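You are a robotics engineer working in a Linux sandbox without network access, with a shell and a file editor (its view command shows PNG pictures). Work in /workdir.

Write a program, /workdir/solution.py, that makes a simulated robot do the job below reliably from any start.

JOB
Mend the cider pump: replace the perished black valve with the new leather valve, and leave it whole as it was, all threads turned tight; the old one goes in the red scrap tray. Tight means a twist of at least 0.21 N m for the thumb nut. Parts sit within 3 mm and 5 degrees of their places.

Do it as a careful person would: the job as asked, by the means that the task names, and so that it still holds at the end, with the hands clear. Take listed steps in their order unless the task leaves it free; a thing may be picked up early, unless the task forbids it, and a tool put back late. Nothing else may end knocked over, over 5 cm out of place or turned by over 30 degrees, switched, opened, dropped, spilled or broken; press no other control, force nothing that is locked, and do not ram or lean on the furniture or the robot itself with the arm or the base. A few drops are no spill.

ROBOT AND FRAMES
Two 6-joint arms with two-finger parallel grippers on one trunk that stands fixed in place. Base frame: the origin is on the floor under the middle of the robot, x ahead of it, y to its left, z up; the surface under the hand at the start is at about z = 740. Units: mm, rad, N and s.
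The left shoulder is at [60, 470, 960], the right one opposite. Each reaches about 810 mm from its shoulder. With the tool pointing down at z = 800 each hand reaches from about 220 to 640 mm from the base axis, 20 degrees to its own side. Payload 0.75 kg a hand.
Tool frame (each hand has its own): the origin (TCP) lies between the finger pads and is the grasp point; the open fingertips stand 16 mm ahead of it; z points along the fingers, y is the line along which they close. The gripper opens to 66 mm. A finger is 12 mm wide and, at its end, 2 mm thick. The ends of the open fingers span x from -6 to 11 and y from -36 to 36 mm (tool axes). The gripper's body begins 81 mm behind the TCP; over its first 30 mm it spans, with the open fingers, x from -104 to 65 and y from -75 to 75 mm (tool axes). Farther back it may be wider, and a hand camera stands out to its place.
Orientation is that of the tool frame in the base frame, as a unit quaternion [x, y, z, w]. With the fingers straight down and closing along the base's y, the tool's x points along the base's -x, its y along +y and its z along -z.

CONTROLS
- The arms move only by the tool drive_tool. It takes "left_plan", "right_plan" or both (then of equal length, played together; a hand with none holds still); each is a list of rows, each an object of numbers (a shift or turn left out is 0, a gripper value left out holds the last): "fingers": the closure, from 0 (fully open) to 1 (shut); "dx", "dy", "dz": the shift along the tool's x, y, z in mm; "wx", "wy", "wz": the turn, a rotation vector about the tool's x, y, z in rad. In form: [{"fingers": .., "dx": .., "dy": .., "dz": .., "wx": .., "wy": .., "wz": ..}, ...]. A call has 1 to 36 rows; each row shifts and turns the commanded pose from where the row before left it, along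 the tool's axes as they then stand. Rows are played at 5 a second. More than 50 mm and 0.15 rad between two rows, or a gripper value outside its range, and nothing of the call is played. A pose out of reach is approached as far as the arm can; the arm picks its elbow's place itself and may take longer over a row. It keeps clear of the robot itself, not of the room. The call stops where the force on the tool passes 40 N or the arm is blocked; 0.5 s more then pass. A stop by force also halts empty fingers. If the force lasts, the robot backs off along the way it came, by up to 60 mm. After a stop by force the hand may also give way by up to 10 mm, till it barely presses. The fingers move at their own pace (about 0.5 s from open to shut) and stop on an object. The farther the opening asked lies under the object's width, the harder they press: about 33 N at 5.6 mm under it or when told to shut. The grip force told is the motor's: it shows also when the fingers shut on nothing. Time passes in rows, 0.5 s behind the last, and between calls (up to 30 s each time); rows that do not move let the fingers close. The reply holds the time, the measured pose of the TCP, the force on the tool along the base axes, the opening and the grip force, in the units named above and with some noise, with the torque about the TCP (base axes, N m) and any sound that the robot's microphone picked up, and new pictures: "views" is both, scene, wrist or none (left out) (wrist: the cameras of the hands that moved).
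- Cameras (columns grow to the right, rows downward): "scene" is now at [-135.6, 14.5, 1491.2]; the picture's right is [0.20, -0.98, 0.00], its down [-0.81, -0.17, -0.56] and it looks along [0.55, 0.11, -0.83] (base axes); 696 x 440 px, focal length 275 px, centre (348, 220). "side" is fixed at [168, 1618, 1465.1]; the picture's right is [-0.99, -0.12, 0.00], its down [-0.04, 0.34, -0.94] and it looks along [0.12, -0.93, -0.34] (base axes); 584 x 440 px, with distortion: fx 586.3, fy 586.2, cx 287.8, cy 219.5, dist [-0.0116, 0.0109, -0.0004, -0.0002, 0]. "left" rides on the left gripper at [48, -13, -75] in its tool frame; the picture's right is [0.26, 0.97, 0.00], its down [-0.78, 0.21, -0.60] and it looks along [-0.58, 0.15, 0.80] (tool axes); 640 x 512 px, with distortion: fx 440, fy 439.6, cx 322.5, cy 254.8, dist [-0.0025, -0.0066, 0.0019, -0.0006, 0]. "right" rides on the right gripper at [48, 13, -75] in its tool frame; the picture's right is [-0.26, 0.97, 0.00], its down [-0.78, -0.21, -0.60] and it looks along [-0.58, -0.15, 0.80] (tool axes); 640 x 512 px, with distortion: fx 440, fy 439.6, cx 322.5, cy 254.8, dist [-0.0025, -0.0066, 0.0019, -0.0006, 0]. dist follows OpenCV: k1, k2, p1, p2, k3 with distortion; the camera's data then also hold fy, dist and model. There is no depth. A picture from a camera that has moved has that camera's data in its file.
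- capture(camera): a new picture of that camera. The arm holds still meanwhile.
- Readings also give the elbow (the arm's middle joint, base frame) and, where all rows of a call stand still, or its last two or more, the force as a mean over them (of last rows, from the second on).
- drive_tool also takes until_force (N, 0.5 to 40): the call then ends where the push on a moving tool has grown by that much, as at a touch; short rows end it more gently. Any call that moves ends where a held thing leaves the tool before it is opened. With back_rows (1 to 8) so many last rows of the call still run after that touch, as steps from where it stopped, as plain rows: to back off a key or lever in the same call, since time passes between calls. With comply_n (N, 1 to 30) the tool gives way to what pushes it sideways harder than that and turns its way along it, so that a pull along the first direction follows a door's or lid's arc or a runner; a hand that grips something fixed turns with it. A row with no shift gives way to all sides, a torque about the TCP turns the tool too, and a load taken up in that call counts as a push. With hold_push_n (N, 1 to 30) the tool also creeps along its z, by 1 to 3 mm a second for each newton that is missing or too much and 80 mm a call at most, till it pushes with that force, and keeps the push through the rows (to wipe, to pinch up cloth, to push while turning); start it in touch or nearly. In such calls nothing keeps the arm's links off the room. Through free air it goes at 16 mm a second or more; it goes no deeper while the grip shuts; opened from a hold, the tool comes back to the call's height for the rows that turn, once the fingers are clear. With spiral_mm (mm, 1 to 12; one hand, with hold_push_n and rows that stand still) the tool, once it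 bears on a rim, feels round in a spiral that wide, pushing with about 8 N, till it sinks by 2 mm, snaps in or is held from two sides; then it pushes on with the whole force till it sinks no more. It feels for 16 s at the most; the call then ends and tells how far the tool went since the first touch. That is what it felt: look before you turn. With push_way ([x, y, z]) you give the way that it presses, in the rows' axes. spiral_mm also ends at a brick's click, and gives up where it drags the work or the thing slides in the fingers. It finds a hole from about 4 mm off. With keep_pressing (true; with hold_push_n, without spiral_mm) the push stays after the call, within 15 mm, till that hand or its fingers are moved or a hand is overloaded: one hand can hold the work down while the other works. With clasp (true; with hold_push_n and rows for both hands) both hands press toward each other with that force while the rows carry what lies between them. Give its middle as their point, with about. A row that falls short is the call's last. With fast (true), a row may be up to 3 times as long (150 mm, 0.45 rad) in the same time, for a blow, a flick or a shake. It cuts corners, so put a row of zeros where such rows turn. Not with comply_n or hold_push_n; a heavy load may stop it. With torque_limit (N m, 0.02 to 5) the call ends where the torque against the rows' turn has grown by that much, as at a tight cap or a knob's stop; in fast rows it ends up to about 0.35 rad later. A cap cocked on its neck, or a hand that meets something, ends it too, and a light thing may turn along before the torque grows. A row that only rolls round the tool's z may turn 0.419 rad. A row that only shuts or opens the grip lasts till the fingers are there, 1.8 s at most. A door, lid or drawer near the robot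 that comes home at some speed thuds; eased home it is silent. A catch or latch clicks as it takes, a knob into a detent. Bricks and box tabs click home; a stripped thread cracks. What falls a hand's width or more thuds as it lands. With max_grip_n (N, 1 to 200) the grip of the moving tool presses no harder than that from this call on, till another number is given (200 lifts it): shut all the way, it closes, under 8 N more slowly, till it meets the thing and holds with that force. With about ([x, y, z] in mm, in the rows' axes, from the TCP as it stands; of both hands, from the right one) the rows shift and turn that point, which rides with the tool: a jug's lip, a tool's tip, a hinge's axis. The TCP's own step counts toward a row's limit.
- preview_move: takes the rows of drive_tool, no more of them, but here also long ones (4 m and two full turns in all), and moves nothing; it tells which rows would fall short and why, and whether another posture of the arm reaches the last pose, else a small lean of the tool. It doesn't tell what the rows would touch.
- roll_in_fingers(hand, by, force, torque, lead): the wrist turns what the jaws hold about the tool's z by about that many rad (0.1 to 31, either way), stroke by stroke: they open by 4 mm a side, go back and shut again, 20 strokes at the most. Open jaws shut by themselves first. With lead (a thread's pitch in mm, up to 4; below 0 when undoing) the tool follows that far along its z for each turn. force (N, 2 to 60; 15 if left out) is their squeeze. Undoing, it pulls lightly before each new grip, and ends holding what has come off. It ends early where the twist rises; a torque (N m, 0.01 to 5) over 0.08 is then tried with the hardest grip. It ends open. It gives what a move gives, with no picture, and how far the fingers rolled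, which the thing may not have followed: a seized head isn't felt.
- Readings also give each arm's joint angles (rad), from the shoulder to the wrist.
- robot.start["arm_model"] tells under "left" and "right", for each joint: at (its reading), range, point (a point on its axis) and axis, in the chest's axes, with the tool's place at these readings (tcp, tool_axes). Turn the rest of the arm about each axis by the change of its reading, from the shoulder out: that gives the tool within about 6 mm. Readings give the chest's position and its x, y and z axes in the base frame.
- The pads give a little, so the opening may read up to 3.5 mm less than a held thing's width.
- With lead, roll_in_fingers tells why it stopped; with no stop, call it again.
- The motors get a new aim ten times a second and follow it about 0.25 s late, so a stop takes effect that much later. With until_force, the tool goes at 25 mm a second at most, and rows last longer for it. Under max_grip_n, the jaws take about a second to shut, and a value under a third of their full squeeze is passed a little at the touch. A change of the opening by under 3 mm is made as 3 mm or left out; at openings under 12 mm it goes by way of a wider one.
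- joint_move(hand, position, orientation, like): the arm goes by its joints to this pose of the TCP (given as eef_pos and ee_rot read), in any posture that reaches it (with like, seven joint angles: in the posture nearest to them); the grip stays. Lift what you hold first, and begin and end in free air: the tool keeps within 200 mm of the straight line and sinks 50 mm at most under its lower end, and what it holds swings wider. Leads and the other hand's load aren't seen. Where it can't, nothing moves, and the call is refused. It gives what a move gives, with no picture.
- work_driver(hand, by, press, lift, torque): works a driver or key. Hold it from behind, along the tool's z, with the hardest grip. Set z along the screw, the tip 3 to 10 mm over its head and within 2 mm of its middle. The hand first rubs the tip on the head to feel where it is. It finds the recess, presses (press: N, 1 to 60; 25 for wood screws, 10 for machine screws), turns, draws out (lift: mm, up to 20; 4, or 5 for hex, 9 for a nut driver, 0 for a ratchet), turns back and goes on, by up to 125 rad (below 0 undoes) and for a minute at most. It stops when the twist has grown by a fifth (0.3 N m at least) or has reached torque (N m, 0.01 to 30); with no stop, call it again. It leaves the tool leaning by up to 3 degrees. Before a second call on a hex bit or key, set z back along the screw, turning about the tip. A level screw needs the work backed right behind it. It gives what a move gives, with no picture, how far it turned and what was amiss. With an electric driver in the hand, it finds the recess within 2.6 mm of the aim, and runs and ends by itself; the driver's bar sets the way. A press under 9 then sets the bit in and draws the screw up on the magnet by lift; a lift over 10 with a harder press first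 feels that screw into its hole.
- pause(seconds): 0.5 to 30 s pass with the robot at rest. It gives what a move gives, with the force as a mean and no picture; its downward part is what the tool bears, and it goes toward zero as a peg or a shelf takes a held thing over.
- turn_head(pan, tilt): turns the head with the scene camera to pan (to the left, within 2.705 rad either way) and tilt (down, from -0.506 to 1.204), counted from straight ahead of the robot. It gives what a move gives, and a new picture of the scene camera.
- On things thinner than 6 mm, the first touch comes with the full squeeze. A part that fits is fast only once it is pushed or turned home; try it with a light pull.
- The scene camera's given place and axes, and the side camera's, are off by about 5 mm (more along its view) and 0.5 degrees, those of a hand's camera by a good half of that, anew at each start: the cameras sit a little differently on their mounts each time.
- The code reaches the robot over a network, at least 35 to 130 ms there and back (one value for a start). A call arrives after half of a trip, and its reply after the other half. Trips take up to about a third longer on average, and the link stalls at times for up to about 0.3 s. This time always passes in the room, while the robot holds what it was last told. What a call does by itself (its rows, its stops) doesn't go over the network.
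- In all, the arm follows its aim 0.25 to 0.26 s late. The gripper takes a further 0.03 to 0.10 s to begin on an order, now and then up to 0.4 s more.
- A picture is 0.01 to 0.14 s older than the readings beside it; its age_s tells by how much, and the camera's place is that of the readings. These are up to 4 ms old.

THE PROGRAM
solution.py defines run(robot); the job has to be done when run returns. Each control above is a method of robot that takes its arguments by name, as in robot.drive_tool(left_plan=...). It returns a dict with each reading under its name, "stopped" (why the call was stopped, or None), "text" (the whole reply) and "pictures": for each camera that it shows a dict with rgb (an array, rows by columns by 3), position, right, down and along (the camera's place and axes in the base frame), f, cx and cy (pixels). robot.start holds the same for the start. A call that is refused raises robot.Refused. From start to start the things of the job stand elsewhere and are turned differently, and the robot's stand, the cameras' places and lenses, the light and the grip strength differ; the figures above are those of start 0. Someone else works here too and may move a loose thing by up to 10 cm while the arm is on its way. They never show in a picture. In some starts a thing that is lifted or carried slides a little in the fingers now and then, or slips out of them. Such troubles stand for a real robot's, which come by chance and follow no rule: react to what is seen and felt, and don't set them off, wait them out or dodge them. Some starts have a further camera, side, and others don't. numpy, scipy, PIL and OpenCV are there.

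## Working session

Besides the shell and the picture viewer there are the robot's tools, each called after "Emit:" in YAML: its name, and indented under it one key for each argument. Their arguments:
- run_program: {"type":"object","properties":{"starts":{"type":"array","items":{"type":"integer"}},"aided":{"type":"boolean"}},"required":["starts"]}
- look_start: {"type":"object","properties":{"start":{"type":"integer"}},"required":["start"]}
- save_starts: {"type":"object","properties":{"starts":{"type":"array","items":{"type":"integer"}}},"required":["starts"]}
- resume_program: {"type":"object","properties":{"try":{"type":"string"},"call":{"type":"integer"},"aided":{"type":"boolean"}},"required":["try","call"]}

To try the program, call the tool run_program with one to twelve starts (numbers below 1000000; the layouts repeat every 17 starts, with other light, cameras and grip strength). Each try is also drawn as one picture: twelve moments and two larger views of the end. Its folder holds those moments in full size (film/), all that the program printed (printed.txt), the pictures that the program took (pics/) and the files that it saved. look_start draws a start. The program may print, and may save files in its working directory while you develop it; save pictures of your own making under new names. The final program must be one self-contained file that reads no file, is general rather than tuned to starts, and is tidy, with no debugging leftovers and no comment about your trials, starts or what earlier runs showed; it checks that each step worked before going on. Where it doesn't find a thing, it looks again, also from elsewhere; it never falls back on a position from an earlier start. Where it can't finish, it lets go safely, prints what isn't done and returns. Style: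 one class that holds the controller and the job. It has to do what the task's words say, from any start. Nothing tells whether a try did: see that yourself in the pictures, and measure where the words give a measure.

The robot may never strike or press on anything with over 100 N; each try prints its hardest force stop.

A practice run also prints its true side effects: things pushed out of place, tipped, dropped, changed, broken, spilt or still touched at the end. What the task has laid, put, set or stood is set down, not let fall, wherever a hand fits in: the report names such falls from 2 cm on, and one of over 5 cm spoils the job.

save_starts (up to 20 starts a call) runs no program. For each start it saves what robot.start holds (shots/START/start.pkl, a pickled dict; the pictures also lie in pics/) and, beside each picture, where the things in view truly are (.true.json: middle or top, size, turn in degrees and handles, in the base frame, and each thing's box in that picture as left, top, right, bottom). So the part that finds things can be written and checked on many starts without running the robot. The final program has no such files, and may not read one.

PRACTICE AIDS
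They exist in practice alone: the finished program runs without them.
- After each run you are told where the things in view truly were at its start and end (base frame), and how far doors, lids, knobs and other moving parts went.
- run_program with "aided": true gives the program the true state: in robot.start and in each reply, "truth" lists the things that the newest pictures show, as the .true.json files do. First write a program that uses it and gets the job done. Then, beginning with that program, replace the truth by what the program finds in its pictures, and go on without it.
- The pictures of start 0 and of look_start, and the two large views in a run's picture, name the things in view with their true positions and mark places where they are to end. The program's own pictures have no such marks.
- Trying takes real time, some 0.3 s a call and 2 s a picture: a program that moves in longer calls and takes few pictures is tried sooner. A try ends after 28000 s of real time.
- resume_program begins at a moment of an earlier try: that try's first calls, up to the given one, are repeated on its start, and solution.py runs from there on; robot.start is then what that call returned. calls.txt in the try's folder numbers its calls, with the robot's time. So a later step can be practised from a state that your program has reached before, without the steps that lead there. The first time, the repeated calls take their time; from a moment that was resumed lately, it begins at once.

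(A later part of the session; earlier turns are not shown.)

```bash
cd /workdir; cat src/m_core.py src/n_world.py
```

```text
# ---------------------------------------------------------------- the controller and the job

SIDES = {'left': 1, 'right': -1}
FULL_WIDTH = 66.0
FOOT_SPREAD = np.array([50, 50, 0.5])
TURNS = np.arange(-31, 32) * 0.1
# A detour goes back along the fingers, up, toward the shoulder and aside, and leans the tool outward.
SHORT_DETOURS = [(back, up, inward, 0, 0) for back, up, inward in (
    (0, 0, 0), (50, 0, 0), (0, 50, 0), (0, 15, 60), (70, 60, 0), (0, 75, 70), (0, 140, 0), (0, 130, 130), (0, 230, 40))]
WIDE_DETOURS = SHORT_DETOURS + list(product((0,), (25, 90, 170), (0, 80), (-110, 0, 110), (0, 0.4)))
LOOKOUTS = [(x, y) for x in (300, 470) for y in (-360, -60, 60, 360)]
PARKING = [(x, y) for x in range(285, 450, 32) for y in range(-440, 441, 40)]
TIGHT, FIRM = 0.25, 0.34
FULL_GRIP, LIGHT_GRIP = 200, 13


class PumpMender:
    """Controls both arms and does the job.

    A LookupError names a part that is not as expected and has to be looked for; a RuntimeError ends the job."""

    def __init__(self, robot):
        self.robot, self.now = robot, robot.start
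        chest = frame(self.now['chest position'], np.array(self.now['chest axes']).T)
        self.arms = {hand: make_arm(self.now['arm_model'][hand], chest) for hand in SIDES}
        self.motors = {hand: Record(aim=self.joints(hand), lag=np.column_stack([0 * PLAY, PLAY]),
                                    doubt=np.array([np.diag([play, play / 3]) ** 2 for play in PLAY]),
                                    fixed_at=self.joints(hand), resting=False) for hand in SIDES}
        size = len(ERROR_SPREAD)
        self.slots = {'left': slice(0, size), 'right': slice(size, 2 * size), 'foot': slice(2 * size, None)}
        self.belief = np.zeros(2 * size + 3)
        self.doubt = np.diag(np.r_[ERROR_SPREAD, ERROR_SPREAD, FOOT_SPREAD] ** 2)
        self.mounts, self.things = {}, {}

    # ------------------------------------------------------------ where the hands are

    def read(self, hand):
        return frame(self.now[hand + '_eef_pos'], Rotation.from_quat(self.now[hand + '_ee_rot']).as_matrix())

    def joints(self, hand):
        coarse, fine = np.array(self.now[hand + '_joint angles'])[MOVING], solve(self.arms[hand], self.read(hand))
        return fine if fine is not None and np.abs(fine - coarse).max() < 0.03 else coarse

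    def width(self, hand):
        return float(self.now[hand + '_width'])

    def tool_at(self, hand, joints):
        """The best guess of the tool's true pose at these joint readings."""
        read = forward(self.arms[hand], joints)[0]
        return nudged(read, error_terms(self.arms[hand], joints) @ self.belief[self.slots[hand]], read[:3, 3])

    def tool(self, hand):
        read, terms = self.read(hand), error_terms(self.arms[hand], self.joints(hand))
        return nudged(read, terms @ self.belief[self.slots[hand]], read[:3, 3])

    def joints_for(self, hand, pose):
        """The joint readings at which the tool truly is at the pose; None if it is out of reach."""
        arm = self.arms[hand]
        joints = solve(arm, pose)
        for _ in range(3):
            if joints is not None:
                offset = error_terms(arm, joints) @ self.belief[self.slots[hand]]
                joints = solve(arm, nudged(pose, -offset, pose[:3, 3]))
        return joints

    def learn(self, hand, seen, middle):
        """Takes a fit of the pump's foot into the belief about the hand's offsets and the foot's place."""
        foot, tool, joints = self.pose('foot'), self.tool(hand), self.joints(hand)
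        drift = np.zeros(len(self.belief))
        travelled = min(1.0, 0.05 + np.linalg.norm(joints - self.motors[hand].fixed_at))
        drift[self.slots[hand]][-6:], drift[self.slots['foot']] = travelled * ERROR_REST ** 2, (0.05, 0.05, 4e-6)
        self.doubt, self.motors[hand].fixed_at = self.doubt + np.diag(drift), joints
        pivot = apply(seen.pose, middle)
        slope = np.zeros((6, len(self.belief)))
        slope[:, self.slots[hand]] = -carried(pivot - tool[:3, 3]) @ error_terms(self.arms[hand], joints)
        slope[:, self.slots['foot']] = carried(pivot - foot[:3, 3])[:, [0, 1, 5]]
        noise = 4 * np.linalg.inv(seen.weight)
        surprise = np.r_[pivot - apply(foot, middle), turn_of(seen.pose @ inverse(foot))]
        if surprise @ np.linalg.solve(slope @ self.doubt @ slope.T + noise, surprise) > 40:
            self.doubt[self.slots['foot'], self.slots['foot']] += np.diag(FOOT_SPREAD ** 2)
        gain = self.doubt @ slope.T @ np.linalg.inv(slope @ self.doubt @ slope.T + noise)
        self.belief = self.belief + gain @ surprise
        self.doubt = self.doubt - gain @ slope @ self.doubt
        x, y, yaw = self.belief[self.slots['foot']]
        self.note('foot', 'table', standing(x, y, TABLE, yaw))

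    # ------------------------------------------------------------ driving the joints

    def drive(self, hand, rows, **options):
        self.now = self.robot.drive_tool(**{hand + '_plan': rows}, **options)
        self.motors[hand].resting = False
        if self.now['stopped']:
            self.motors[hand].aim = self.joints(hand)
            self.motors[hand].doubt[:, 0, 0] += PLAY ** 2
        return self.now['stopped']

    def send(self, hand, aims):
        """Leads the motors' aim through the joint angles."""
        motors = self.motors[hand]
        poses = [forward(self.arms[hand], joints)[0] for joints in [motors.aim] + list(aims)]
        rows, motors.aim = rows_through(between(poses, 49.0, 0.148)), aims[-1]
        for first in range(0, len(rows), 36):
            if self.drive(hand, rows[first:first + 36]):
                break
        return self.now['stopped']

    def note_lag(self, hand, ways, before):
        """Learns each joint's sag and play from where it came to rest after a push in the given way."""
        motors, joints = self.motors[hand], self.joints(hand)
        motors.doubt += np.diag([1, 0.1]) * (PLAY ** 2 * (0.005 + np.linalg.norm(joints - before)))[:, None, None]
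        for joint in np.flatnonzero(ways):
            way, doubt = ways[joint], motors.doubt[joint]
            slope = np.array([1, way])
            surprise = motors.aim[joint] - joints[joint] - slope @ motors.lag[joint]
            if abs(joints[joint] - before[joint]) < 0.0012:
                surprise = way * max(way * surprise + JERK[joint], 0)
            gain = doubt @ slope / (slope @ doubt @ slope + JERK[joint] ** 2)
            motors.lag[joint] += gain * surprise
            doubt -= np.outer(gain, slope @ doubt)
        motors.lag[:, 1] = np.clip(motors.lag[:, 1], 0.4 * PLAY, 2.5 * PLAY)

    def glide(self, hand, path, pace, free=True):
        """Leads the joints along the path, taking up their play; only a free move teaches their lag."""
        before, (sag, play) = self.joints(hand), self.motors[hand].lag.T
        path = paced(self.arms[hand], [before] + path, pace)
        slack, aims = np.zeros(6), []
        for last, joints in zip([before] + list(path), path):
            slack = np.clip(slack + (joints - last) / 0.002, -1, 1)
            aims.append(joints + sag + slack * play)
        stopped = self.send(hand, aims)
        if free and not stopped:
            self.note_lag(hand, np.trunc(slack), before)
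        return stopped

    def straight(self, hand, start, goal):
        """The joint path that takes the tool straight to the goal; None if it leaves the arm's reach."""
        path = [self.joints_for(hand, pose) for pose in between([start, goal], 18.0, 0.1)[1:]]
        return None if any(joints is None for joints in path) else path

    def swing(self, hand, start, goal):
        """The joint path to the goal on which all joints turn evenly."""
        first, last = self.joints_for(hand, start), self.joints_for(hand, goal)
        if first is None or last is None:
            return None
        return list(np.linspace(first, last, int(np.linalg.norm(last - first) / 0.06) + 2)[1:])

    def move(self, hand, goal, pace=12.0, free=True):
        path = self.straight(hand, self.tool(hand), goal)
        if path is None:
            raise RuntimeError(f'a pose is out of the reach of the {hand} arm')
        return self.glide(hand, path, pace, free)

    def edge(self, hand, goal, scale, point, free=True):
        """One small step to the goal with as few joints as will do."""
        tool, before, (sag, play) = self.tool(hand), self.joints(hand), self.motors[hand].lag.T
        slopes = carried(tool[:3, :3] @ point) @ forward(self.arms[hand], before)[2]
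        step = best_step(slopes / scale[:, None], gap(tool, goal, point) / scale)
        brink = before + sag + np.sign(step) * play
        if not self.send(hand, [brink + 0.3 * step, brink + step]) and free:
            self.note_lag(hand, np.sign(step), before)

    def settle(self, hand, goal, within, point=(0, 0, 0), tries=8):
        """Edges the tool to the goal: within is how far the point may lie aside and up, and it may tilt and turn."""
        scale = np.repeat(within, (2, 1, 2, 1))
        for _ in range(tries):
            if np.linalg.norm(gap(self.tool(hand), goal, point) / scale) < 1:
                break
            self.edge(hand, goal, scale, point)

    def lower(self, hand, goal, point, deepest=-8.0):
        """Edges straight down over the goal till the load bears, or to deepest; gives the height over the goal."""
        height = aim = -gap(self.tool(hand), goal, point)[2]
        while height > deepest + 1:
            aim, before = max(aim - 4.5, height - 10, min(deepest, aim - 2)), height
            self.edge(hand, backed(goal, up=aim), np.array([1, 1, 2, 0.025, 0.025, 0.02]), point, free=False)
            height = -gap(self.tool(hand), goal, point)[2]
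            if height - aim > 6 and before - height < 1.2:
                break
        return height

    def relax(self, hand):
        """Takes all push off the joints, so that they neither press nor creep."""
        self.send(hand, [self.joints(hand) + self.motors[hand].lag[:, 0]])

    def swivel(self, hand, point, angle, rise):
        """Turns the tool about the upright through a point of it, aiming so much higher as to pull or press."""
        tool = self.tool(hand)
        path = [self.joints_for(hand, nudged(tool, np.r_[UP * rise * min(1, 4 * share), UP * angle * share],
                                             apply(tool, point))) for share in np.arange(1, 9) / 8]
        self.glide(hand, [joints for joints in path if joints is not None], 14, free=False)

    def jaws(self, hand, width):
        self.drive(hand, [{'fingers': float(np.clip(1 - width / FULL_WIDTH, 0, 1))}], max_grip_n=FULL_GRIP)
        return self.width(hand)

    # ------------------------------------------------------------ where the parts are

    def pose(self, name):
        if name == 'table':
            return np.eye(4)
        if name in SIDES:
            return self.tool(name)
        return self.pose(self.things[name].parent) @ self.things[name].place

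    def note(self, name, parent, pose):
        self.things[name] = Record(parent=parent, place=inverse(self.pose(parent)) @ pose)

    def group(self, name):
        """The part or hand, with all that rests on it."""
        return [name] + [member for child, thing in self.things.items() if thing.parent == name
                         for member in self.group(child)]

    def holder(self, name):
        return next((hand for hand in SIDES if name in self.group(hand)), None)

    def scene(self, without=()):
        return [(PARTS[name], self.pose(name)) for name in self.things if name not in without]

    def shape(self, name):
        """The names and solids of what is fitted to a picture together with the part."""
        names = [member for member in self.group(name) if member in (name, 'barrel', 'head', 'knob')]
        back = inverse(self.pose(name))
        return names, [solid for member in names for solid in placed(PARTS[member].solids, back @ self.pose(member))]

    # ------------------------------------------------------------ looking

    def calibrate_cameras(self):
        for hand in SIDES:
            picture = self.now['pictures'][hand]
            self.mounts[hand], _ = calibrate(picture, inverse(self.read(hand)) @ camera_pose(picture), self.width(hand))

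    def view(self, hand):
        picture = self.robot.capture(camera=hand)['pictures'][hand]
        view = make_view(picture, self.tool(hand) @ self.mounts[hand])
        mask_fingers(view, self.mounts[hand], self.width(hand))
        return view

    def match(self, view, name, guesses, spread, reach, alone=False):
        """The best fit of a part near one of the guesses; None if the picture doesn't show it there."""
        names, solids = ([name], PARTS[name].solids) if alone else self.shape(name)
        others = [(thing.solids, pose) for thing, pose in self.scene(names + ['dish'])]
        fits = [fit(view, solids, guess, np.repeat(spread, (2, 1, 2, 1)), others, reach) for guess in guesses]
        fits = [seen for seen in fits if seen.quality >= PARTS[name].quality and seen.colour >= PARTS[name].colour
                and seen.count >= (90 if name == 'foot' else 25)]
        return max(fits, key=lambda seen: seen.quality + seen.colour / 2, default=None)

    def discover(self, view, name):
        """Searches the whole picture for a part that stands on the table, and notes it if it is there."""
        guesses = scan(view, self.shape(name)[1], PARTS[name].yaws, 4)
        seen = self.match(view, name, guesses, (25, 20, 0.08, 0.2 if len(PARTS[name].yaws) > 1 else 0.001), 24)
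        if seen is None or abs(seen.pose[2, 3] - TABLE) > 45:
            return False
        x, y, z = seen.pose[:3, 3]
        if name == 'foot':
            self.belief[self.slots['foot']] = x, y, heading(seen.pose[:3, 0])
            self.doubt[self.slots['foot'], self.slots['foot']] += np.diag(FOOT_SPREAD ** 2)
            z = TABLE
        self.note(name, 'table', standing(x, y, z, heading(seen.pose[:3, 0])))
        return True

    def fix(self, hand, view):
        """Learns from the picture how the hand stands to the pump."""
        for reach in (21, 75):
            seen = self.match(view, 'foot', [self.pose('foot')], (25, 25, 0.1, 0.1), reach)
            if seen is not None:
                self.learn(hand, seen, middle_of(self.shape('foot')[1]))
                view.pose = self.tool(hand) @ self.mounts[hand]
                return
        raise LookupError('foot')

    def sight(self, hand, name, view=None):
        """Looks at a part that is not in the hand and notes where it stands."""
        view = view or self.view(hand)
        parent = self.things[name].parent
        if name in self.group('foot'):
            self.fix(hand, view)
            if name not in ('guard', 'new valve') or parent != 'foot':
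                return
        turning = 0.1 if name in ('tray', 'barrel') else 0.001
        for reach in (24, 90):
            spread, reach = ((3, 0.3, 0.003, 0.001), 18) if parent == 'foot' else ((15, 8, 0.02, turning), reach)
            seen = self.match(view, name, [self.pose(name)], spread, reach)
            if seen is not None:
                return self.note(name, parent, standing(*seen.pose[:3, 3], heading(seen.pose[:3, 0])))
        raise LookupError(name)

    def check_hold(self, hand, name, view):
        """Makes sure that the part is still in the fingers, and notes how it sits there."""
        least, most = PARTS[name].widths
        if not least < self.width(hand) < most:
            raise LookupError(name)
        seen = self.match(view, name, [self.pose(name)], (2.5, 4, 0.03, 0.001), 30, alone=True)
        if seen is not None:
            self.note(name, hand, seen.pose)

    def gaze(self, hand, target, distance):
        """Brings the hand's camera to that distance from the target, looking at it between the jaws."""
        mount, radial = self.mounts[hand], heading(target - self.arms[hand].shoulder)
        if len(self.group(hand)) == 1 and self.width(hand) < FULL_WIDTH - 3:
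            self.jaws(hand, FULL_WIDTH)
        for lean, share in product((0.0, 0.25, 0.5), (0.5, 0, 1)):
            axes = aimed(share * radial, lean)
            tool = frame(target - axes @ (mount[:3, :3] @ unit((0, -0.08, 1)) * distance + mount[:3, 3]), axes)
            if self.merit(hand, [tool], self.outside(hand), self.scene(self.group(hand))) > 0.95:
                self.travel(hand, tool)
                return True
        return False

    def seek(self, name):
        """Looks over the table, beginning where the part was last thought to be, till it is found."""
        last = self.pose(name)[:2, 3]
        spots = sorted(LOOKOUTS, key=lambda spot: np.linalg.norm(spot - last))
        for distance, (x, y) in product((450, 370), [last] + spots):
            hand = 'left' if y >= 0 else 'right'
            if self.holder('barrel') == hand or not self.gaze(hand, np.array([x, y, TABLE + 50]), distance):
                continue
            if self.discover(self.view(hand), name) and self.confirm(name):
                return
        raise RuntimeError(f'I cannot find the {name}')

    def confirm(self, name):
        """Has a second, nearer look at a part that seems to have been found."""
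        middle = self.pose(name)[:3, 3] + UP * PARTS[name].top / 2
        hand = 'left' if middle[1] >= 0 else 'right'
        try:
            self.gaze(hand, middle, 330 if name == 'foot' else 280)
            self.sight(hand, name)
        except LookupError:
            return False
        return True
```

```bash
cd /workdir; cat src/o_plan.py dev.py src/z_run.py
```

```text
    # ------------------------------------------------------------ finding room

    def outside(self, hand):
        """Points, in the tool's axes, all over the hand and what it holds."""
        back = inverse(self.tool(hand))
        return np.vstack([hand_skin(self.width(hand))] + [apply(back @ self.pose(name), PARTS[name].skin)
                                                          for name in self.group(hand)[1:]])

    def merit(self, hand, tools, points, scene):
        """From 1 down, how well the arm reaches all the poses and how much room it has there."""
        arm, worst, postures = self.arms[hand], 1.0, []
        for tool in tools:
            postures.append(self.joints_for(hand, tool))
            worst = min(worst, ease(arm, postures[-1]) / (0.3 if tool is tools[0] else 0.12))
            if worst < 0.2:
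                return worst
        for tool, joints in zip(tools, postures):
            worst = min(worst, room(arm, joints, tool, points, scene))
            if worst < 0.2:
                break
        return worst

    def merits(self, hand, name, tools):
        """The merit and the joints of each pose for gripping the part or letting go; the wrist stays off the back."""
        thing = PARTS[name]
        points, scene = hand_skin(thing.opening, tips=False), self.scene(self.group(name))
        merits = [-1.0 if tool[0, 2] < -0.15 and tool[0, 3] - 230 * tool[0, 2] > 490 else
                  self.merit(hand, [tool, backed(tool, up=thing.lift), backed(tool, thing.standoff)], points, scene)
                  for tool in tools]
        return np.array(merits), np.array([self.joints_for(hand, tool) if merit > 0 else np.zeros(6)
                                           for tool, merit in zip(tools, merits)])

    def strain(self, name, first, last):
        """What it costs in merit to carry the part from one posture to another; the barrel has to stay upright."""
        change = np.abs(last - first).max(-1)
        return 0.03 * change + (change > 1.9) * (name == 'barrel')

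    def best_turn(self, name, parent, place, turns):
        """The turn of its place at which the held part is best set down, and the merit of that."""
        hand, places = self.holder(name), [place @ standing(0, 0, 0, angle) for angle in turns]
        merits, postures = self.merits(hand, name, [self.goal(name, parent, option) for option in places])
        merits = merits - self.strain(name, self.joints(hand), postures)
        return places[safest(merits)], merits.max()

    def passable(self, hand, path, ends, points, scene):
        """Whether the path keeps room enough, but for what it lacks close to its ends (pairs of place and room)."""
        arm, lean = self.arms[hand], self.tool(hand)[2, :3]
        if path is None or np.abs(np.diff(path, axis=0)).max(initial=0) > 0.4:
            return False
        for joints in path[2::4] + path[::4] + path[1::2]:
            tool = self.tool_at(hand, joints)
            needed = min([1.8] + [slack - 0.3 + np.linalg.norm(tool[:3, 3] - place) / 45 for place, slack in ends])
            tilted = self.holder('barrel') == hand and np.linalg.norm(tool[2, :3] - lean) > 0.15
            if ease(arm, joints) < 0.02 or tilted or room(arm, joints, tool, points, scene) < needed:
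                return False
        return True

    def route(self, hand, goal):
        """A clear way to the goal as joint paths: drawing back, crossing over, and coming in."""
        start, points, scene = self.tool(hand), self.outside(hand), self.scene(self.group(hand))
        ends = [(tool[:3, 3], room(self.arms[hand], self.joints(hand), tool, points, scene)) for tool in (start, goal)]
        for detours in (SHORT_DETOURS, WIDE_DETOURS):
            ways = [[(start, [], 0)], [(goal, [], 0)]]
            for (found, end), (back, up, inward, aside, lean) in product(zip(ways, (start, goal)), detours[1:]):
                way = heading(self.arms[hand].shoulder - end[:3, 3])
                via, sideways = backed(end, back, up), level(way + np.pi / 2)
                via = nudged(via, np.r_[level(way) * inward + sideways * aside, sideways * lean], via[:3, 3])
                leg = self.straight(hand, start, via) if end is start else self.straight(hand, via, goal)
                if self.passable(hand, leg, ends, points, scene):
                    found.append((via, leg, back + up + inward + abs(aside) + 200 * lean))
            pairs = sorted(product(*ways), key=lambda pair: pair[0][2] + pair[1][2])
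            for ((first, leaving, _), (last, coming, _)), crossing in product(pairs, (self.straight, self.swing)):
                across = crossing(hand, first, last)
                if self.passable(hand, across, ends, points, scene):
                    return leaving, across, coming
        raise RuntimeError(f'I find no clear way for the {hand} hand')

    def travel(self, hand, goal):
        self.rest('left' if hand == 'right' else 'right')
        self.follow(hand, goal)

    def follow(self, hand, goal):
        paces = (12, 16, 12) if self.holder('barrel') == hand else (22, 38, 22)
        for path, pace in zip(self.route(hand, goal), paces):
            if path and self.glide(hand, path, pace):
                raise LookupError('foot')

    def rest(self, hand):
        """Takes the hand out of the way, high up on its own side."""
        if not self.motors[hand].resting:
            self.follow(hand, frame((300, 380 * SIDES[hand], 1060), DOWN))
            self.motors[hand].resting = True

    def parking(self, name):
        """Free places on the table for the part, the handiest first."""
        here, size = self.pose(name)[:2, 3], PARTS[name].radius
        scene, places = self.scene(self.group(name)), []
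        for x, y in PARKING:
            spot = np.array([[x, y, TABLE + 3], [x, y, TABLE + 20]])
            free = min(distance(thing.solids, pose, spot).min() for thing, pose in scene) - size
            cost = np.linalg.norm(spot[0, :2] - here) + 3 * max(0, 70 - free) + 2 * max(0, 180 - abs(y))
            if name == 'barrel':
                cost += sum(8 * max(0, 230 - np.linalg.norm(spot[0, :2] - self.pose(site)[:2, 3] + (60, 0)))
                            for site in ('foot', 'dish', 'tray')) + 5 * max(0, 240 - abs(y))
            elif name in NUTS:
                cost -= 1.5 * x
            if free > 25:
                places.append((cost, x, y))
        return [standing(x, y, TABLE) for _, x, y in sorted(places)]

    def grip_for(self, name, targets, hands, keep_yaw=False, leans=None):
        """The hand and hold that take the part from where it stands to the first target that serves."""
        source, best, tables = self.pose(name), Record(merit=0.45, hand=None), {}
        for target, lean, hand in product(targets, leans or PARTS[name].leans, hands):
            holds = [grasp(name, way, lean) for way in TURNS]
            if (hand, lean) not in tables:
                tables[hand, lean] = self.merits(hand, name, [source @ hold for hold in holds])
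            here, first = tables[hand, lean]
            here = np.where((name == 'barrel') & (np.abs(TURNS - np.pi / 2) > 0.35), -1, here)
            if here.max() <= best.merit:
                continue
            there, last = self.merits(hand, name, [target @ hold for hold in holds])
            merits = np.minimum(here[:, None], there) - self.strain(name, first[:, None], last)
            merits = merits.diagonal() if keep_yaw else merits.max(1)
            if merits.max() > best.merit:
                best = Record(merit=merits.max() + 0.05, hand=hand, hold=holds[safest(merits)], target=target)
            if best.merit > 0.85:
                break
        return best if best.hand else None

    def own_hands(self, name):
        """Both hands, the one on the part's side first."""
        aside = self.pose(name)[1, 3] - (self.pose('foot')[1, 3] if name in NUTS else 0)
        return sorted(SIDES, key=lambda hand: -SIDES[hand] * aside)

    def turning(self, name, hands, arcs):
        """The best strokes for a nut, by rolling the wrist alone or in true arcs about the rod; None if none."""
        seat, scene = self.pose('foot') @ SEATS[name][1], self.scene([name])
        points, best = hand_skin(PARTS[name].opening, tips=False), None
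        longest = 1.0 if arcs else 1.3
        for lean, hand in product((0.0, 0.04, 0.08, 0.13, 0.19, 0.26, 0.33, 0.4, 0.5, 0.6), hands):
            bonus = -8 * lean - 0.15 * hands.index(hand)
            radial = heading(-apply(inverse(seat), self.arms[hand].shoulder))
            for slant in (0.0,) if arcs or not lean else (0.0, -0.35, 0.35, -0.7, 0.7):
                if best and best.score > longest + bonus - 0.01:
                    break
                base = grasp(name, radial + slant, lean)
                turns = [way for way in TURNS if arcs or lean < 0.2 or abs(way) < np.arcsin(0.2 / lean)]
                tools = [seat @ turned(base, way, arcs) for way in turns]
                first, count = longest_run([
                    ease(self.arms[hand], self.joints_for(hand, backed(tool, PARTS[name].standoff, 7))) > 0.05
                    and self.merit(hand, [tool, backed(tool, up=7)], points, scene) > 0.6 for tool in tools])
                span = min(0.1 * (count - 1), longest)
                if span > 0.55 and (not best or span + bonus > best.score):
                    best = Record(score=span + bonus, hand=hand, span=span, lean=lean,
                                  hold=turned(base, turns[first] + 0.05 * (count - 1), arcs))
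        return best

    def strokes_for(self, name, arcs):
        strokes = self.turning(name, self.own_hands(name), arcs)
        if strokes is None:
            raise RuntimeError(f'neither hand can turn the {name}')
        return strokes

import pickle,time,traceback
np.set_printoptions(suppress=True,linewidth=200,precision=1)
TRUE={'foot':'cider pump foot','barrel':'copper barrel','head':'pump head','guard':'valve guard','old valve':'perished black valve','new valve':'new leather valve','tray':'red scrap tray'}
class Counted:
    def __init__(s,r,n=0): s.r=r;s.n=n;s.start=r.start;s.Refused=r.Refused;s.truth=None
    def __getattr__(s,k):
        def call(**a):
            out=getattr(s.r,k)(**a);s.n+=1
            if k=='capture': s.truth=out.get('truth')
            for l in out['text'].split('\n'):
                if 'sound' in l.lower() or 'hear' in l.lower(): print('  #%d SOUND'%s.n,l[:150])
            if out.get('stopped'): print('  #%d STOP'%s.n,out['stopped'][:130])
            return out
        return call
class Dev(PumpMender):
    STATE=('motors','belief','doubt','mounts','things','arms')
    def __init__(s,robot):
        s.log=[];s.calls=[];s.marks={};s.first=0
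        if RESUME:
            L=pickle.load(open('/workdir/runs/%s/log.pkl'%RESUME[0],'rb'));n,st=L['marks'][RESUME[1]]
            s.robot=Counted(robot,n);s.now=st.pop('now');s.__dict__.update(pickle.loads(st['p']));s.first=RESUME[1];s.slots=st['slots'];s.marks={k:v for k,v in L['marks'].items() if k<RESUME[1]}
        else: super().__init__(Counted(robot))
    def p(s,*a): print('  #%d t%.0f'%(s.robot.n,s.now['time']),*a)
    def drive(s,h,rows,**o):
        r=super().drive(h,rows,**o);m=s.motors[h]
        s.calls.append(dict(n=s.robot.n,h=h,aim=m.aim.copy(),q=s.joints(h),lag=m.lag.copy(),F=np.array(s.now[h+'_contact_force']),M=np.array(s.now[h+'_wrist_torque']),w=s.width(h),stop=r,tool=s.tool(h),rows=len(rows),fing='fingers' in rows[0] or 'dx' not in rows[0],held=s.group(h)[1:2]))
        return r
    def view(s,h):
        v=super().view(h);v.i=len(s.log)
        s.log.append(dict(h=h,tag='#%d'%s.robot.n,jpg=cv2.imencode('.jpg',v.rgb,[1,95])[1],pose=v.pose,focal=v.focal,centre=v.centre,mount=s.mounts[h],width=s.width(h),tool=s.tool(h),truth=s.robot.truth,world={n:s.pose(n) for n in s.things},fits=[]))
        return v
    def match(s,view,name,guesses,spread,reach,alone=False):
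        global fit
        old=fit;got=[]
        def spy(*a): got.append(old(*a));return got[-1]
        fit=spy
        try: r=super().match(view,name,guesses,spread,reach,alone)
        finally: fit=old
        if got:
            b=r or max(got,key=lambda f:f.quality+f.colour/2)
            s.log[view.i]['fits'].append((name,alone,b.pose,view.pose,r is not None,b.quality,b.colour,b.count))
            s.p('v%d %s %s q%.2f c%.2f n%d'%(view.i,name,'ok' if r else 'BAD',b.quality,b.colour,b.count),'d',b.pose[:3,3]-guesses[0][:3,3] if len(guesses)==1 else b.pose[:3,3],'tilt %.1f'%np.degrees(np.arccos(min(1,b.pose[2,2]))),s.err(name,b.pose) if name!='foot' else '')
        return r
    def err(s,name,pose):
        T=[o for o in s.robot.truth or [] if 'centre' in o and o['name']==TRUE.get(name,'thumb nut')]
        if not T: return ''
        o=min(T,key=lambda o:np.linalg.norm(pose[:2,3]-o['centre'][:2]));c=apply(pose,(0,-17.5*(name=='head'),o['size'][2]/2-(name=='head')))
        F=[o for o in s.robot.truth if 'centre' in o and o['name']==TRUE['foot']]
        off=np.r_[s.pose('foot')[:2,3]-F[0]['centre'][:2],0] if F else 0
        return 'err %s true %s yaw %.0f tilt %.0f'%(c-o['centre']-off,o['centre'],o['yaw'],o['tilt'])
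    def lower(s,h,goal,point,deepest=-8.):
        r=super().lower(h,goal,point,deepest);s.p('lower %.1f aside'%r,gap(s.tool(h),goal,point)[:2],'F',s.now[h+'_contact_force']);return r
    def settle(s,h,goal,within,point=(0,0,0),tries=8):
        n=s.robot.n;super().settle(h,goal,within,point,tries);g=gap(s.tool(h),goal,point);s.p('settle x%d'%(s.robot.n-n),g[:3],np.degrees(g[3:]))
    def clamp(s,h,n):
        try: super().clamp(h,n)
        finally: s.p('clamp',h,n,s.width(h),s.now[h+'_gripper_force'])
    def comes_away(s,h):
        z=s.tool(h)[2,3];r=super().comes_away(h);s.p('pull',r,'%.1f'%(s.tool(h)[2,3]-z),s.width(h));return r
    def wring(s,h,n): r=super().wring(h,n);s.p('wring %.2f'%r,s.width(h));return r
    def recover(s,n): s.p('RECOVER',n);super().recover(n)
    def turning(s,n,hands,arcs):
        b=super().turning(n,hands,arcs)
        if b: s.p('turning',arcs,b.hand,'span %.1f lean %.2f'%(b.span,b.lean))
        return b
    def take(s,n,g): s.p('take',n,g.hand,'lean %.2f merit %.2f to'%(np.arccos(-g.hold[2,2]),g.merit),g.target[:3,3]);super().take(n,g)
    def follow(s,h,g):
        t=s.now['time'];super().follow(h,g);s.p('went',h,g[:3,3],'off',s.tool(h)[:3,3]-g[:3,3],'%.0fs'%(s.now['time']-t))
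    def steps(s): return super().steps()[s.first:LAST]
    def persist(s,step,*a):
        k=s.first;s.first+=1;s.p('=== STEP',k,a[0])
        s.marks[k]=(s.robot.n,dict(p=pickle.dumps({n:getattr(s,n) for n in s.STATE}),slots=s.slots,now={n:v for n,v in s.now.items() if n!='pictures'}))
        super().persist(step,*a)
def run(robot):
    import sys,os,io,contextlib
    d=Dev(robot);buf=io.StringIO()
    try:
        with contextlib.redirect_stdout(buf):
            try: d.mend()
            except Exception: print(traceback.format_exc())
    finally:
        t=buf.getvalue();open('dev.txt','w').write(t);pickle.dump(dict(log=d.log,marks=d.marks,calls=d.calls,arms=d.arms),open('log.pkl','wb'))
        print('t%.0f'%d.now['time'],' | '.join([l.strip()[:110] for l in t.split('\n') if any(k in l for k in ('RECOVER','Stopped','SOUND','Error','could not'))][:8]),'| steps done:',t.count('Done:'))


def run(robot):
    PumpMender(robot).mend()
```

```bash
cd /workdir; cat src/p_job.py; cat x1.py
```

```text
    # ------------------------------------------------------------ taking and putting

    def approach(self, hand, name, hold):
        """Brings the open jaws round the part, looking at it twice on the way in."""
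        self.jaws(hand, PARTS[name].opening)
        for _ in range(4):
            planned = self.pose(name)
            self.travel(hand, backed(planned @ hold, PARTS[name].standoff))
            self.sight(hand, name)
            if np.linalg.norm(gap(planned, self.pose(name), (0, 0, 0))[:3]) < 14:
                break
            if self.merits(hand, name, [self.pose(name) @ hold])[0].max() < 0.3:
                raise LookupError(None)
        near = backed(self.pose(name) @ hold, 0.6 * PARTS[name].standoff)
        self.move(hand, near)
        self.settle(hand, near, (2, 4, 0.04, 0.04), tries=3)
        self.sight(hand, name)
        self.move(hand, backed(self.pose(name) @ hold, 2), pace=9)
        self.centre(hand, name, hold)

    def centre(self, hand, name, hold):
        self.settle(hand, self.pose(name) @ hold, (1.2, 1.6, 0.03, 0.03), PARTS[name].pad)
        self.relax(hand)

    def clamp(self, hand, name):
        least, most = PARTS[name].widths
        if not least < self.jaws(hand, 0) < most:
            self.withdraw(hand, name)
            raise LookupError(name)

    def withdraw(self, hand, name):
        self.jaws(hand, PARTS[name].opening)
        self.move(hand, backed(self.tool(hand), 0.75 * PARTS[name].standoff))

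    def lift(self, hand, name):
        """Takes the part in the shut jaws over from what it stood on."""
        place = inverse(self.tool(hand)) @ self.pose(name)
        place[1, 3] -= apply(place, UP * PARTS[name].height)[1]
        self.things[name] = Record(parent=hand, place=place)
        self.motors[hand].doubt[:, 0, 0] += PLAY ** 2 * (name == 'barrel')
        above = backed(self.tool(hand), up=PARTS[name].lift)
        if name == 'barrel':
            self.things['knob'].place = SUNK_KNOB
            for height in (-34, -28, -22, -16, -10):
                self.settle(hand, backed(above, up=height), (2, 3, 0.03, 0.03), tries=2)
        self.move(hand, above, pace=7)
        self.check_hold(hand, name, self.view(hand))

    def take(self, name, grip):
        self.approach(grip.hand, name, grip.hold)
        self.clamp(grip.hand, name)
        self.lift(grip.hand, name)

    def goal(self, name, parent, place):
        """The tool's pose that has the held part at a place on the parent."""
        return self.pose(parent) @ place @ inverse(self.things[name].place)

    def point(self, name, height=0.0):
        """A point on the axis of the held part, in the tool's axes."""
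        return apply(self.things[name].place, UP * height)

    def review(self, hand, name, parent):
        """Looks at the held part and at what it is to stand on."""
        view = self.view(hand)
        if parent != 'table':
            self.sight(hand, parent, view)
        self.check_hold(hand, name, view)
        return view

    def bring(self, name, parent, place, turns):
        """Carries the held part to just over its place, at the best of the turns; gives the place so turned."""
        hand = self.holder(name)
        for _ in range(4):
            chosen, merit = self.best_turn(name, parent, place, turns)
            if merit < 0.15:
                raise LookupError(None)
            planned = self.goal(name, parent, chosen)
            self.travel(hand, backed(planned, up=PARTS[name].lift))
            self.review(hand, name, parent)
            if np.linalg.norm(gap(planned, self.goal(name, parent, chosen), self.point(name))[:3]) < 12:
                return chosen
        raise LookupError(parent)

    def release(self, name, parent, place):
        hand = self.holder(name)
        self.relax(hand)
        pose, target = self.pose(name), self.pose(parent) @ place
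        self.note(name, parent, standing(*pose[:2, 3], target[2, 3], heading(pose[:3, 0])))
        self.withdraw(hand, name)
        self.sight(hand, name)

    def put(self, name, parent, place, keep_yaw=False):
        """Sets the held part down at a place on the parent."""
        hand, exact = self.holder(name), parent == 'foot'
        place = self.bring(name, parent, place, [0.0] if keep_yaw else TURNS)
        if name == 'barrel' and exact:
            self.insert_barrel(hand)
            return self.release(name, parent, place)
        for _ in range(4):
            hover = backed(self.goal(name, parent, place), up=17 if exact else 8)
            self.move(hand, hover, pace=7)
            self.settle(hand, hover, (1.5 if exact else 5, 3, 0.025, 0.04), self.point(name))
            if exact:
                self.review(hand, name, parent)
                self.settle(hand, backed(self.goal(name, parent, place), up=11), (0.8, 2.5, 0.025, 0.03), self.point(name))
            height = self.lower(hand, self.goal(name, parent, place), self.point(name), -5 if exact else -14)
            if height < (3 if exact else 9):
                return self.release(name, parent, place)
        raise LookupError(None)

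    def persist(self, step, *arguments):
        """Tries a step until it says that it is done, setting right what goes amiss on the way."""
        amiss = []
        for _ in range(8):
            try:
                while amiss:
                    self.recover(amiss[-1])
                    amiss.pop()
                if step(*arguments):
                    return
            except LookupError as trouble:
                amiss = [name for name in amiss if name != trouble.args[0]] + [trouble.args[0]]
        raise RuntimeError(f'it went wrong too often with the {arguments[0]}')

    def recover(self, name):
        """Looks for a part that was not where it should be, and frees the hands."""
        hand = self.holder(name)
        if hand:
            self.note(name, 'table', standing(*self.pose(name)[:2, 3], TABLE))
        if name:
            self.seek(name)
        for hand in SIDES:
            for held in self.group(hand)[1:2]:
                self.set_aside(held)

    def set_aside(self, name):
        for enough, spot in product((0.85, 0.4), self.parking(name)):
            if self.best_turn(name, 'table', spot, TURNS)[1] > enough:
                return self.put(name, 'table', spot)
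        raise RuntimeError(f'there is no room for the {name}')

    def park(self, name):
        """Takes a part off the pump and stands it on the table."""
        if self.things[name].parent != 'table':
            grip = self.grip_for(name, self.parking(name), self.own_hands(name))
            if grip is None:
                raise RuntimeError(f'I cannot get at the {name}')
            self.take(name, grip)
            self.put(name, 'table', grip.target)
        return True

    def fetch(self, name, target, hands, keep_yaw=False, leans=None):
        """Takes up a part so that it can go to the target, passing it across the table if one hand can't do both."""
        for _ in range(3):
            grip = self.grip_for(name, [target], hands, keep_yaw, leans)
            if grip is not None:
                return self.take(name, grip)
            self.pass_across(name, target, hands, leans)
        raise RuntimeError(f'I cannot get the {name} to its place')

    def pass_across(self, name, target, hands, leans):
        now = self.things[name]
        ends = [self.arms[hand].shoulder for hand in SIDES] if len(hands) > 1 else [self.arms[hands[0]].shoulder]
        for spot in sorted(self.parking(name), key=lambda spot: np.linalg.norm(spot[:3, 3] - ends, axis=1).max())[:30]:
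            self.things[name] = Record(parent='table', place=spot)
            onward = self.grip_for(name, [target], hands, leans=leans)
            self.things[name] = now
            grip = onward and self.grip_for(name, [spot], self.own_hands(name))
            if grip and min(grip.merit, onward.merit) > 0.55:
                self.take(name, grip)
                return self.put(name, 'table', spot)
        raise RuntimeError(f'I find no place to pass the {name} across')

    def install(self, name, parent, place, within):
        """Brings a part to its place on the parent; tells whether it stands within so many mm of it."""
        keep_yaw = name in ('guard', 'barrel')
        self.fetch(name, self.pose(parent) @ place, self.own_hands(name), keep_yaw)
        self.put(name, parent, place, keep_yaw)
        return np.linalg.norm(self.things[name].place[:2, 3] - place[:2, 3]) < within

    # ------------------------------------------------------------ the barrel, with the head and plunger on it

    def check_head(self, hand, free):
        """Notes how the loose head lies on the held barrel; gives the gap under it, which is none if it is free."""
        view = self.review(hand, 'barrel', 'foot')
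        seen = self.match(view, 'head', [self.pose('head')], (3, 3, 0.02, 0.06), 24, alone=True)
        if seen is None:
            return 0.0
        place = inverse(self.pose('barrel')) @ seen.pose
        self.things['head'].place = standing(*place[:2, 3], 100, heading(place[:3, 0]))
        if free:
            self.things['barrel'].place = self.things['barrel'].place @ frame(UP * (place[2, 3] - 100))
        return place[2, 3] - 100

    def insert_barrel(self, hand):
        """Threads the barrel over the guard, the head's ears over the rods, and the barrel into its socket."""
        seat = SEATS['barrel'][1]
        for attempt in range(8):
            self.check_head(hand, free=True)
            upright = standing(0, 0, 0, -heading(self.things['head'].place[:3, 0]))
            aside = level(2.4 * attempt) * min(attempt, 2) * 0.8
            over_guard = self.goal('barrel', 'foot', frame(aside + self.things['guard'].place[:3, 3]) @ upright)
            self.settle(hand, backed(over_guard, up=31), (0.9, 2, 0.015, 0.02), self.point('barrel'))
            if self.lower(hand, over_guard, self.point('barrel'), 21) < 24.5 and self.thread_ears(hand):
                seated = self.goal('barrel', 'foot', seat @ upright)
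                self.settle(hand, backed(seated, up=7), (0.9, 2, 0.015, 0.03), self.point('barrel'), tries=4)
                if self.lower(hand, seated, self.point('barrel'), -5) < 2.7:
                    self.things['knob'].place = SEATS['knob'][1]
                    return
            self.settle(hand, backed(over_guard, up=33), (2.5, 3, 0.03, 0.03), self.point('barrel'), tries=4)
        raise LookupError(None)

    def thread_ears(self, hand):
        for attempt in range(6):
            self.check_head(hand, free=True)
            aside = level(2.4 * attempt) * min(attempt, 2) * 0.5
            head = frame(aside) @ SEATS['barrel'][1] @ SEATS['head'][1]
            goal = self.goal('barrel', 'foot', head @ inverse(self.things['head'].place))
            point = self.point('barrel', 100)
            self.settle(hand, backed(goal, up=20), (0.8, 2, 0.02, 0.012), point)
            self.lower(hand, goal, point, 9)
            if self.check_head(hand, free=False) < 3:
                return True
            self.settle(hand, backed(goal, up=21), (2, 2, 0.03, 0.03), point, tries=4)
        return False

    # ------------------------------------------------------------ the nuts

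    def stroke(self, hand, name, angle, grip=FULL_GRIP, **options):
        """Opens, rolls back by the angle, shuts, and rolls the nut on by it (anticlockwise)."""
        count = int(abs(angle) / 0.4) + 1
        opening = {'fingers': 1 - (PARTS[name].opening - 2) / FULL_WIDTH}
        self.drive(hand, [opening] + [{'wz': angle / count}] * count + [{}, {'fingers': 1.0}], max_grip_n=grip)
        stopped = self.drive(hand, [{'wz': -angle / count}] * count, **options)
        if self.width(hand) < PARTS[name].widths[0]:
            self.withdraw(hand, name)
            raise LookupError('foot')
        self.wind(name, angle)
        return stopped

    def wind(self, name, angle):
        place = self.things[name].place
        place[2, 3] = np.clip(place[2, 3] + angle * THREAD_PITCH / (2 * np.pi), SEATS[name][1][2, 3], ROD_TOP)

    def turns_to(self, name, height):
        """The angle by which a nut has to be turned to stand at that height on its rod."""
        return (height - self.things[name].place[2, 3]) / THREAD_PITCH * 2 * np.pi

    def recentre(self, hand, name, hold):
        self.jaws(hand, PARTS[name].opening)
        self.sight(hand, name)
        self.move(hand, self.pose(name) @ hold, pace=30)
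        self.centre(hand, name, hold)

    def spin(self, name, strokes, angle):
        """Turns a nut on its rod by about the angle; a leaning hand grips it lightly, so as not to drag the pump."""
        span, upright = np.sign(angle) * strokes.span, strokes.lean < 0.1
        hold = turned(strokes.hold, span / 2, False)
        self.approach(strokes.hand, name, hold)
        for count in range(1, int(angle / span) + 2):
            grip = FULL_GRIP if upright or (count == 1 and angle > 0) else LIGHT_GRIP
            if self.stroke(strokes.hand, name, span, grip) or count % (7 if upright else 3) == 0:
                self.recentre(strokes.hand, name, hold)

    def comes_away(self, hand):
        """Pulls lightly at the nut in the jaws; tells whether it follows."""
        start = self.tool(hand)
        self.move(hand, backed(start, up=12), pace=4, free=False)
        if self.tool(hand)[2, 3] - start[2, 3] > 5:
            return True
        self.relax(hand)
        return False

    def unscrew(self, name):
        """Turns a nut off its rod and stands it on the table."""
        if self.things[name].parent != 'foot':
            return True
        if self.turns_to(name, ROD_TOP) > 8:
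            strokes = self.strokes_for(name, arcs=False)
            self.spin(name, strokes, self.turns_to(name, ROD_TOP) - 6.5)
            self.withdraw(strokes.hand, name)
        arcs = self.strokes_for(name, arcs=True)
        hand, first = arcs.hand, turned(arcs.hold, -arcs.span / 2, True)
        self.approach(hand, name, first)
        for _ in range(int(16 / arcs.span)):
            self.clamp(hand, name)
            nut = inverse(self.tool(hand)) @ self.pose(name)
            self.swivel(hand, nut[:3, 3], arcs.span, 0)
            if self.comes_away(hand):
                self.note(name, 'foot', self.tool(hand) @ nut)
                self.lift(hand, name)
                self.set_aside(name)
                return True
            self.wind(name, arcs.span)
            self.recentre(hand, name, first)
        self.wind(name, -12)
        self.withdraw(hand, name)
        return False

    def start_thread(self, name):
        """Sets a nut on the tip of its rod and turns it till the thread has caught."""
        if self.things[name].parent == 'foot':
            return True
        tip = frame((SEATS[name][1][0, 3], 0, ROD_TOP))
        plans = filter(None, (self.turning(name, [hand], arcs=True) for hand in SIDES))
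        direct = [arcs for arcs in plans if self.grip_for(name, [self.pose('foot') @ tip], [arcs.hand], leans=[arcs.lean])]
        arcs = max(direct, key=lambda plan: plan.score) if direct else self.strokes_for(name, arcs=True)
        hand, first = arcs.hand, turned(arcs.hold, arcs.span / 2, True)
        self.fetch(name, self.pose('foot') @ tip, [hand], leans=[arcs.lean])
        way = heading(first[:3, 1]) - heading(inverse(self.things[name].place)[:3, 1])
        place = self.bring(name, 'foot', tip, [way])
        for _ in range(6):
            self.move(hand, backed(self.goal(name, 'foot', place), up=6), pace=8)
            for _ in range(2):
                self.review(hand, name, 'foot')
                self.settle(hand, backed(self.goal(name, 'foot', place), up=4), (0.7, 1.8, 0.03, 0.06), self.point(name))
            self.lower(hand, self.goal(name, 'foot', place), self.point(name), -5)
            self.swivel(hand, self.point(name), -arcs.span, -5)
            if not self.comes_away(hand):
                self.things[name] = Record(parent='foot', place=tip)
                self.withdraw(hand, name)
                return True
        raise LookupError(None)

    def tighten(self, name):
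        """Turns a nut down to the head, and then on in small steps till the wrist feels it tight."""
        strokes = self.strokes_for(name, arcs=False)
        hand, seat = strokes.hand, SEATS[name][1][2, 3]
        self.spin(name, strokes, min(-0.1, self.turns_to(name, seat) + 8))
        last = turned(strokes.hold, -strokes.span / 2, False)
        for count in range(1, int(40 / strokes.span)):
            if self.stroke(hand, name, -strokes.span, torque_limit=0.15):
                self.recentre(hand, name, turned(strokes.hold, min(0.3, strokes.span / 2), False))
                if self.wring(hand, name) >= TIGHT:
                    self.withdraw(hand, name)
                    return True
                self.recentre(hand, name, last)
            elif count % 7 == 0:
                self.recentre(hand, name, last)
        self.withdraw(hand, name)
        return False

    def wring(self, hand, name):
        """Turns the nut on by small steps; gives the greatest twist that it took."""
        self.clamp(hand, name)
        most = 0.0
        for _ in range(10):
            self.send(hand, [self.motors[hand].aim - (0, 0, 0, 0, 0, 0.07)] * 2)
            most = max(most, -self.read(hand)[:3, 2] @ self.now[hand + '_wrist_torque'])
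            if most > FIRM:
                break
        self.relax(hand)
        return most

    # ------------------------------------------------------------ the job

    def survey(self):
        """Finds the pump, the new valve and the tray."""
        self.calibrate_cameras()
        for name, y in (('foot', 0), ('new valve', 330), ('tray', -330)):
            self.note(name, 'table', standing(np.mean(BENCH[0]), y, 0))
        for name, (parent, place) in SEATS.items():
            self.things[name] = Record(parent=parent, place=place.copy())
        for name in ('foot', 'tray', 'new valve'):
            self.seek(name)
        self.note('dish', 'table', standing(*self.pose('new valve')[:2, 3], TABLE))
        for hand in SIDES:
            if self.gaze(hand, self.pose('foot')[:3, 3] + UP * 90, 300):
                self.sight(hand, 'foot')
        return True

    def steps(self):
        valve_seat = SEATS['old valve']
        return ([('find the parts', lambda _: self.survey(), 'search')]
                + [(f'take off the {nut}', self.unscrew, nut) for nut in NUTS]
                + [('lift off the barrel, plunger and head', self.park, 'barrel'),
                   ('take out the valve guard', self.park, 'guard'),
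                   ('lay the old valve in the scrap tray', self.install, 'old valve', 'tray', TRAY_FLOOR, 25),
                   ('seat the new valve', self.install, 'new valve', *valve_seat, 2.7),
                   ('put back the valve guard', self.install, 'guard', *SEATS['guard'], 1.8),
                   ('put back the barrel, plunger and head', self.install, 'barrel', *SEATS['barrel'], 5)]
                + [(f'start the {nut} on its rod', self.start_thread, nut) for nut in NUTS[::-1]]
                + [(f'tighten the {nut}', self.tighten, nut) for nut in NUTS])

    def let_go(self):
        """Sets down whatever is still held, and takes the hands clear."""
        for hand in SIDES:
            try:
                for name in self.group(hand)[1:2]:
                    self.set_aside(name)
                self.rest(hand)
            except (LookupError, RuntimeError, self.robot.Refused) as trouble:
                print(f'The {hand} hand could not be cleared: {trouble}')

    def mend(self):
        steps = self.steps()
        try:
            while steps:
                self.persist(*steps[0][1:])
                print('Done:', steps.pop(0)[0])
        except (LookupError, RuntimeError, self.robot.Refused) as trouble:
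            print(f'Stopped, as {trouble}. Not done:', '; '.join(step[0] for step in steps))
        self.let_go()

def xclamp(s,hand,name):
    tgt=apply(s.pose('head'),(0,-62,5));mount=s.mounts['left'];s.jaws('left',66)
    for way,lean,d in ((-1.3,0.0,230),(-1.75,0.0,230),(-1.45,0.7,220)):
        axes=aimed(way,lean);tool=frame(tgt-axes@(mount[:3,:3]@unit((0,-.1,1))*d+mount[:3,3]),axes)
        s.follow('left',tool);s.view('left')
    s.view('right')
    raise RuntimeError('x')
Dev.clamp=xclamp
Dev.let_go=lambda s:None
```

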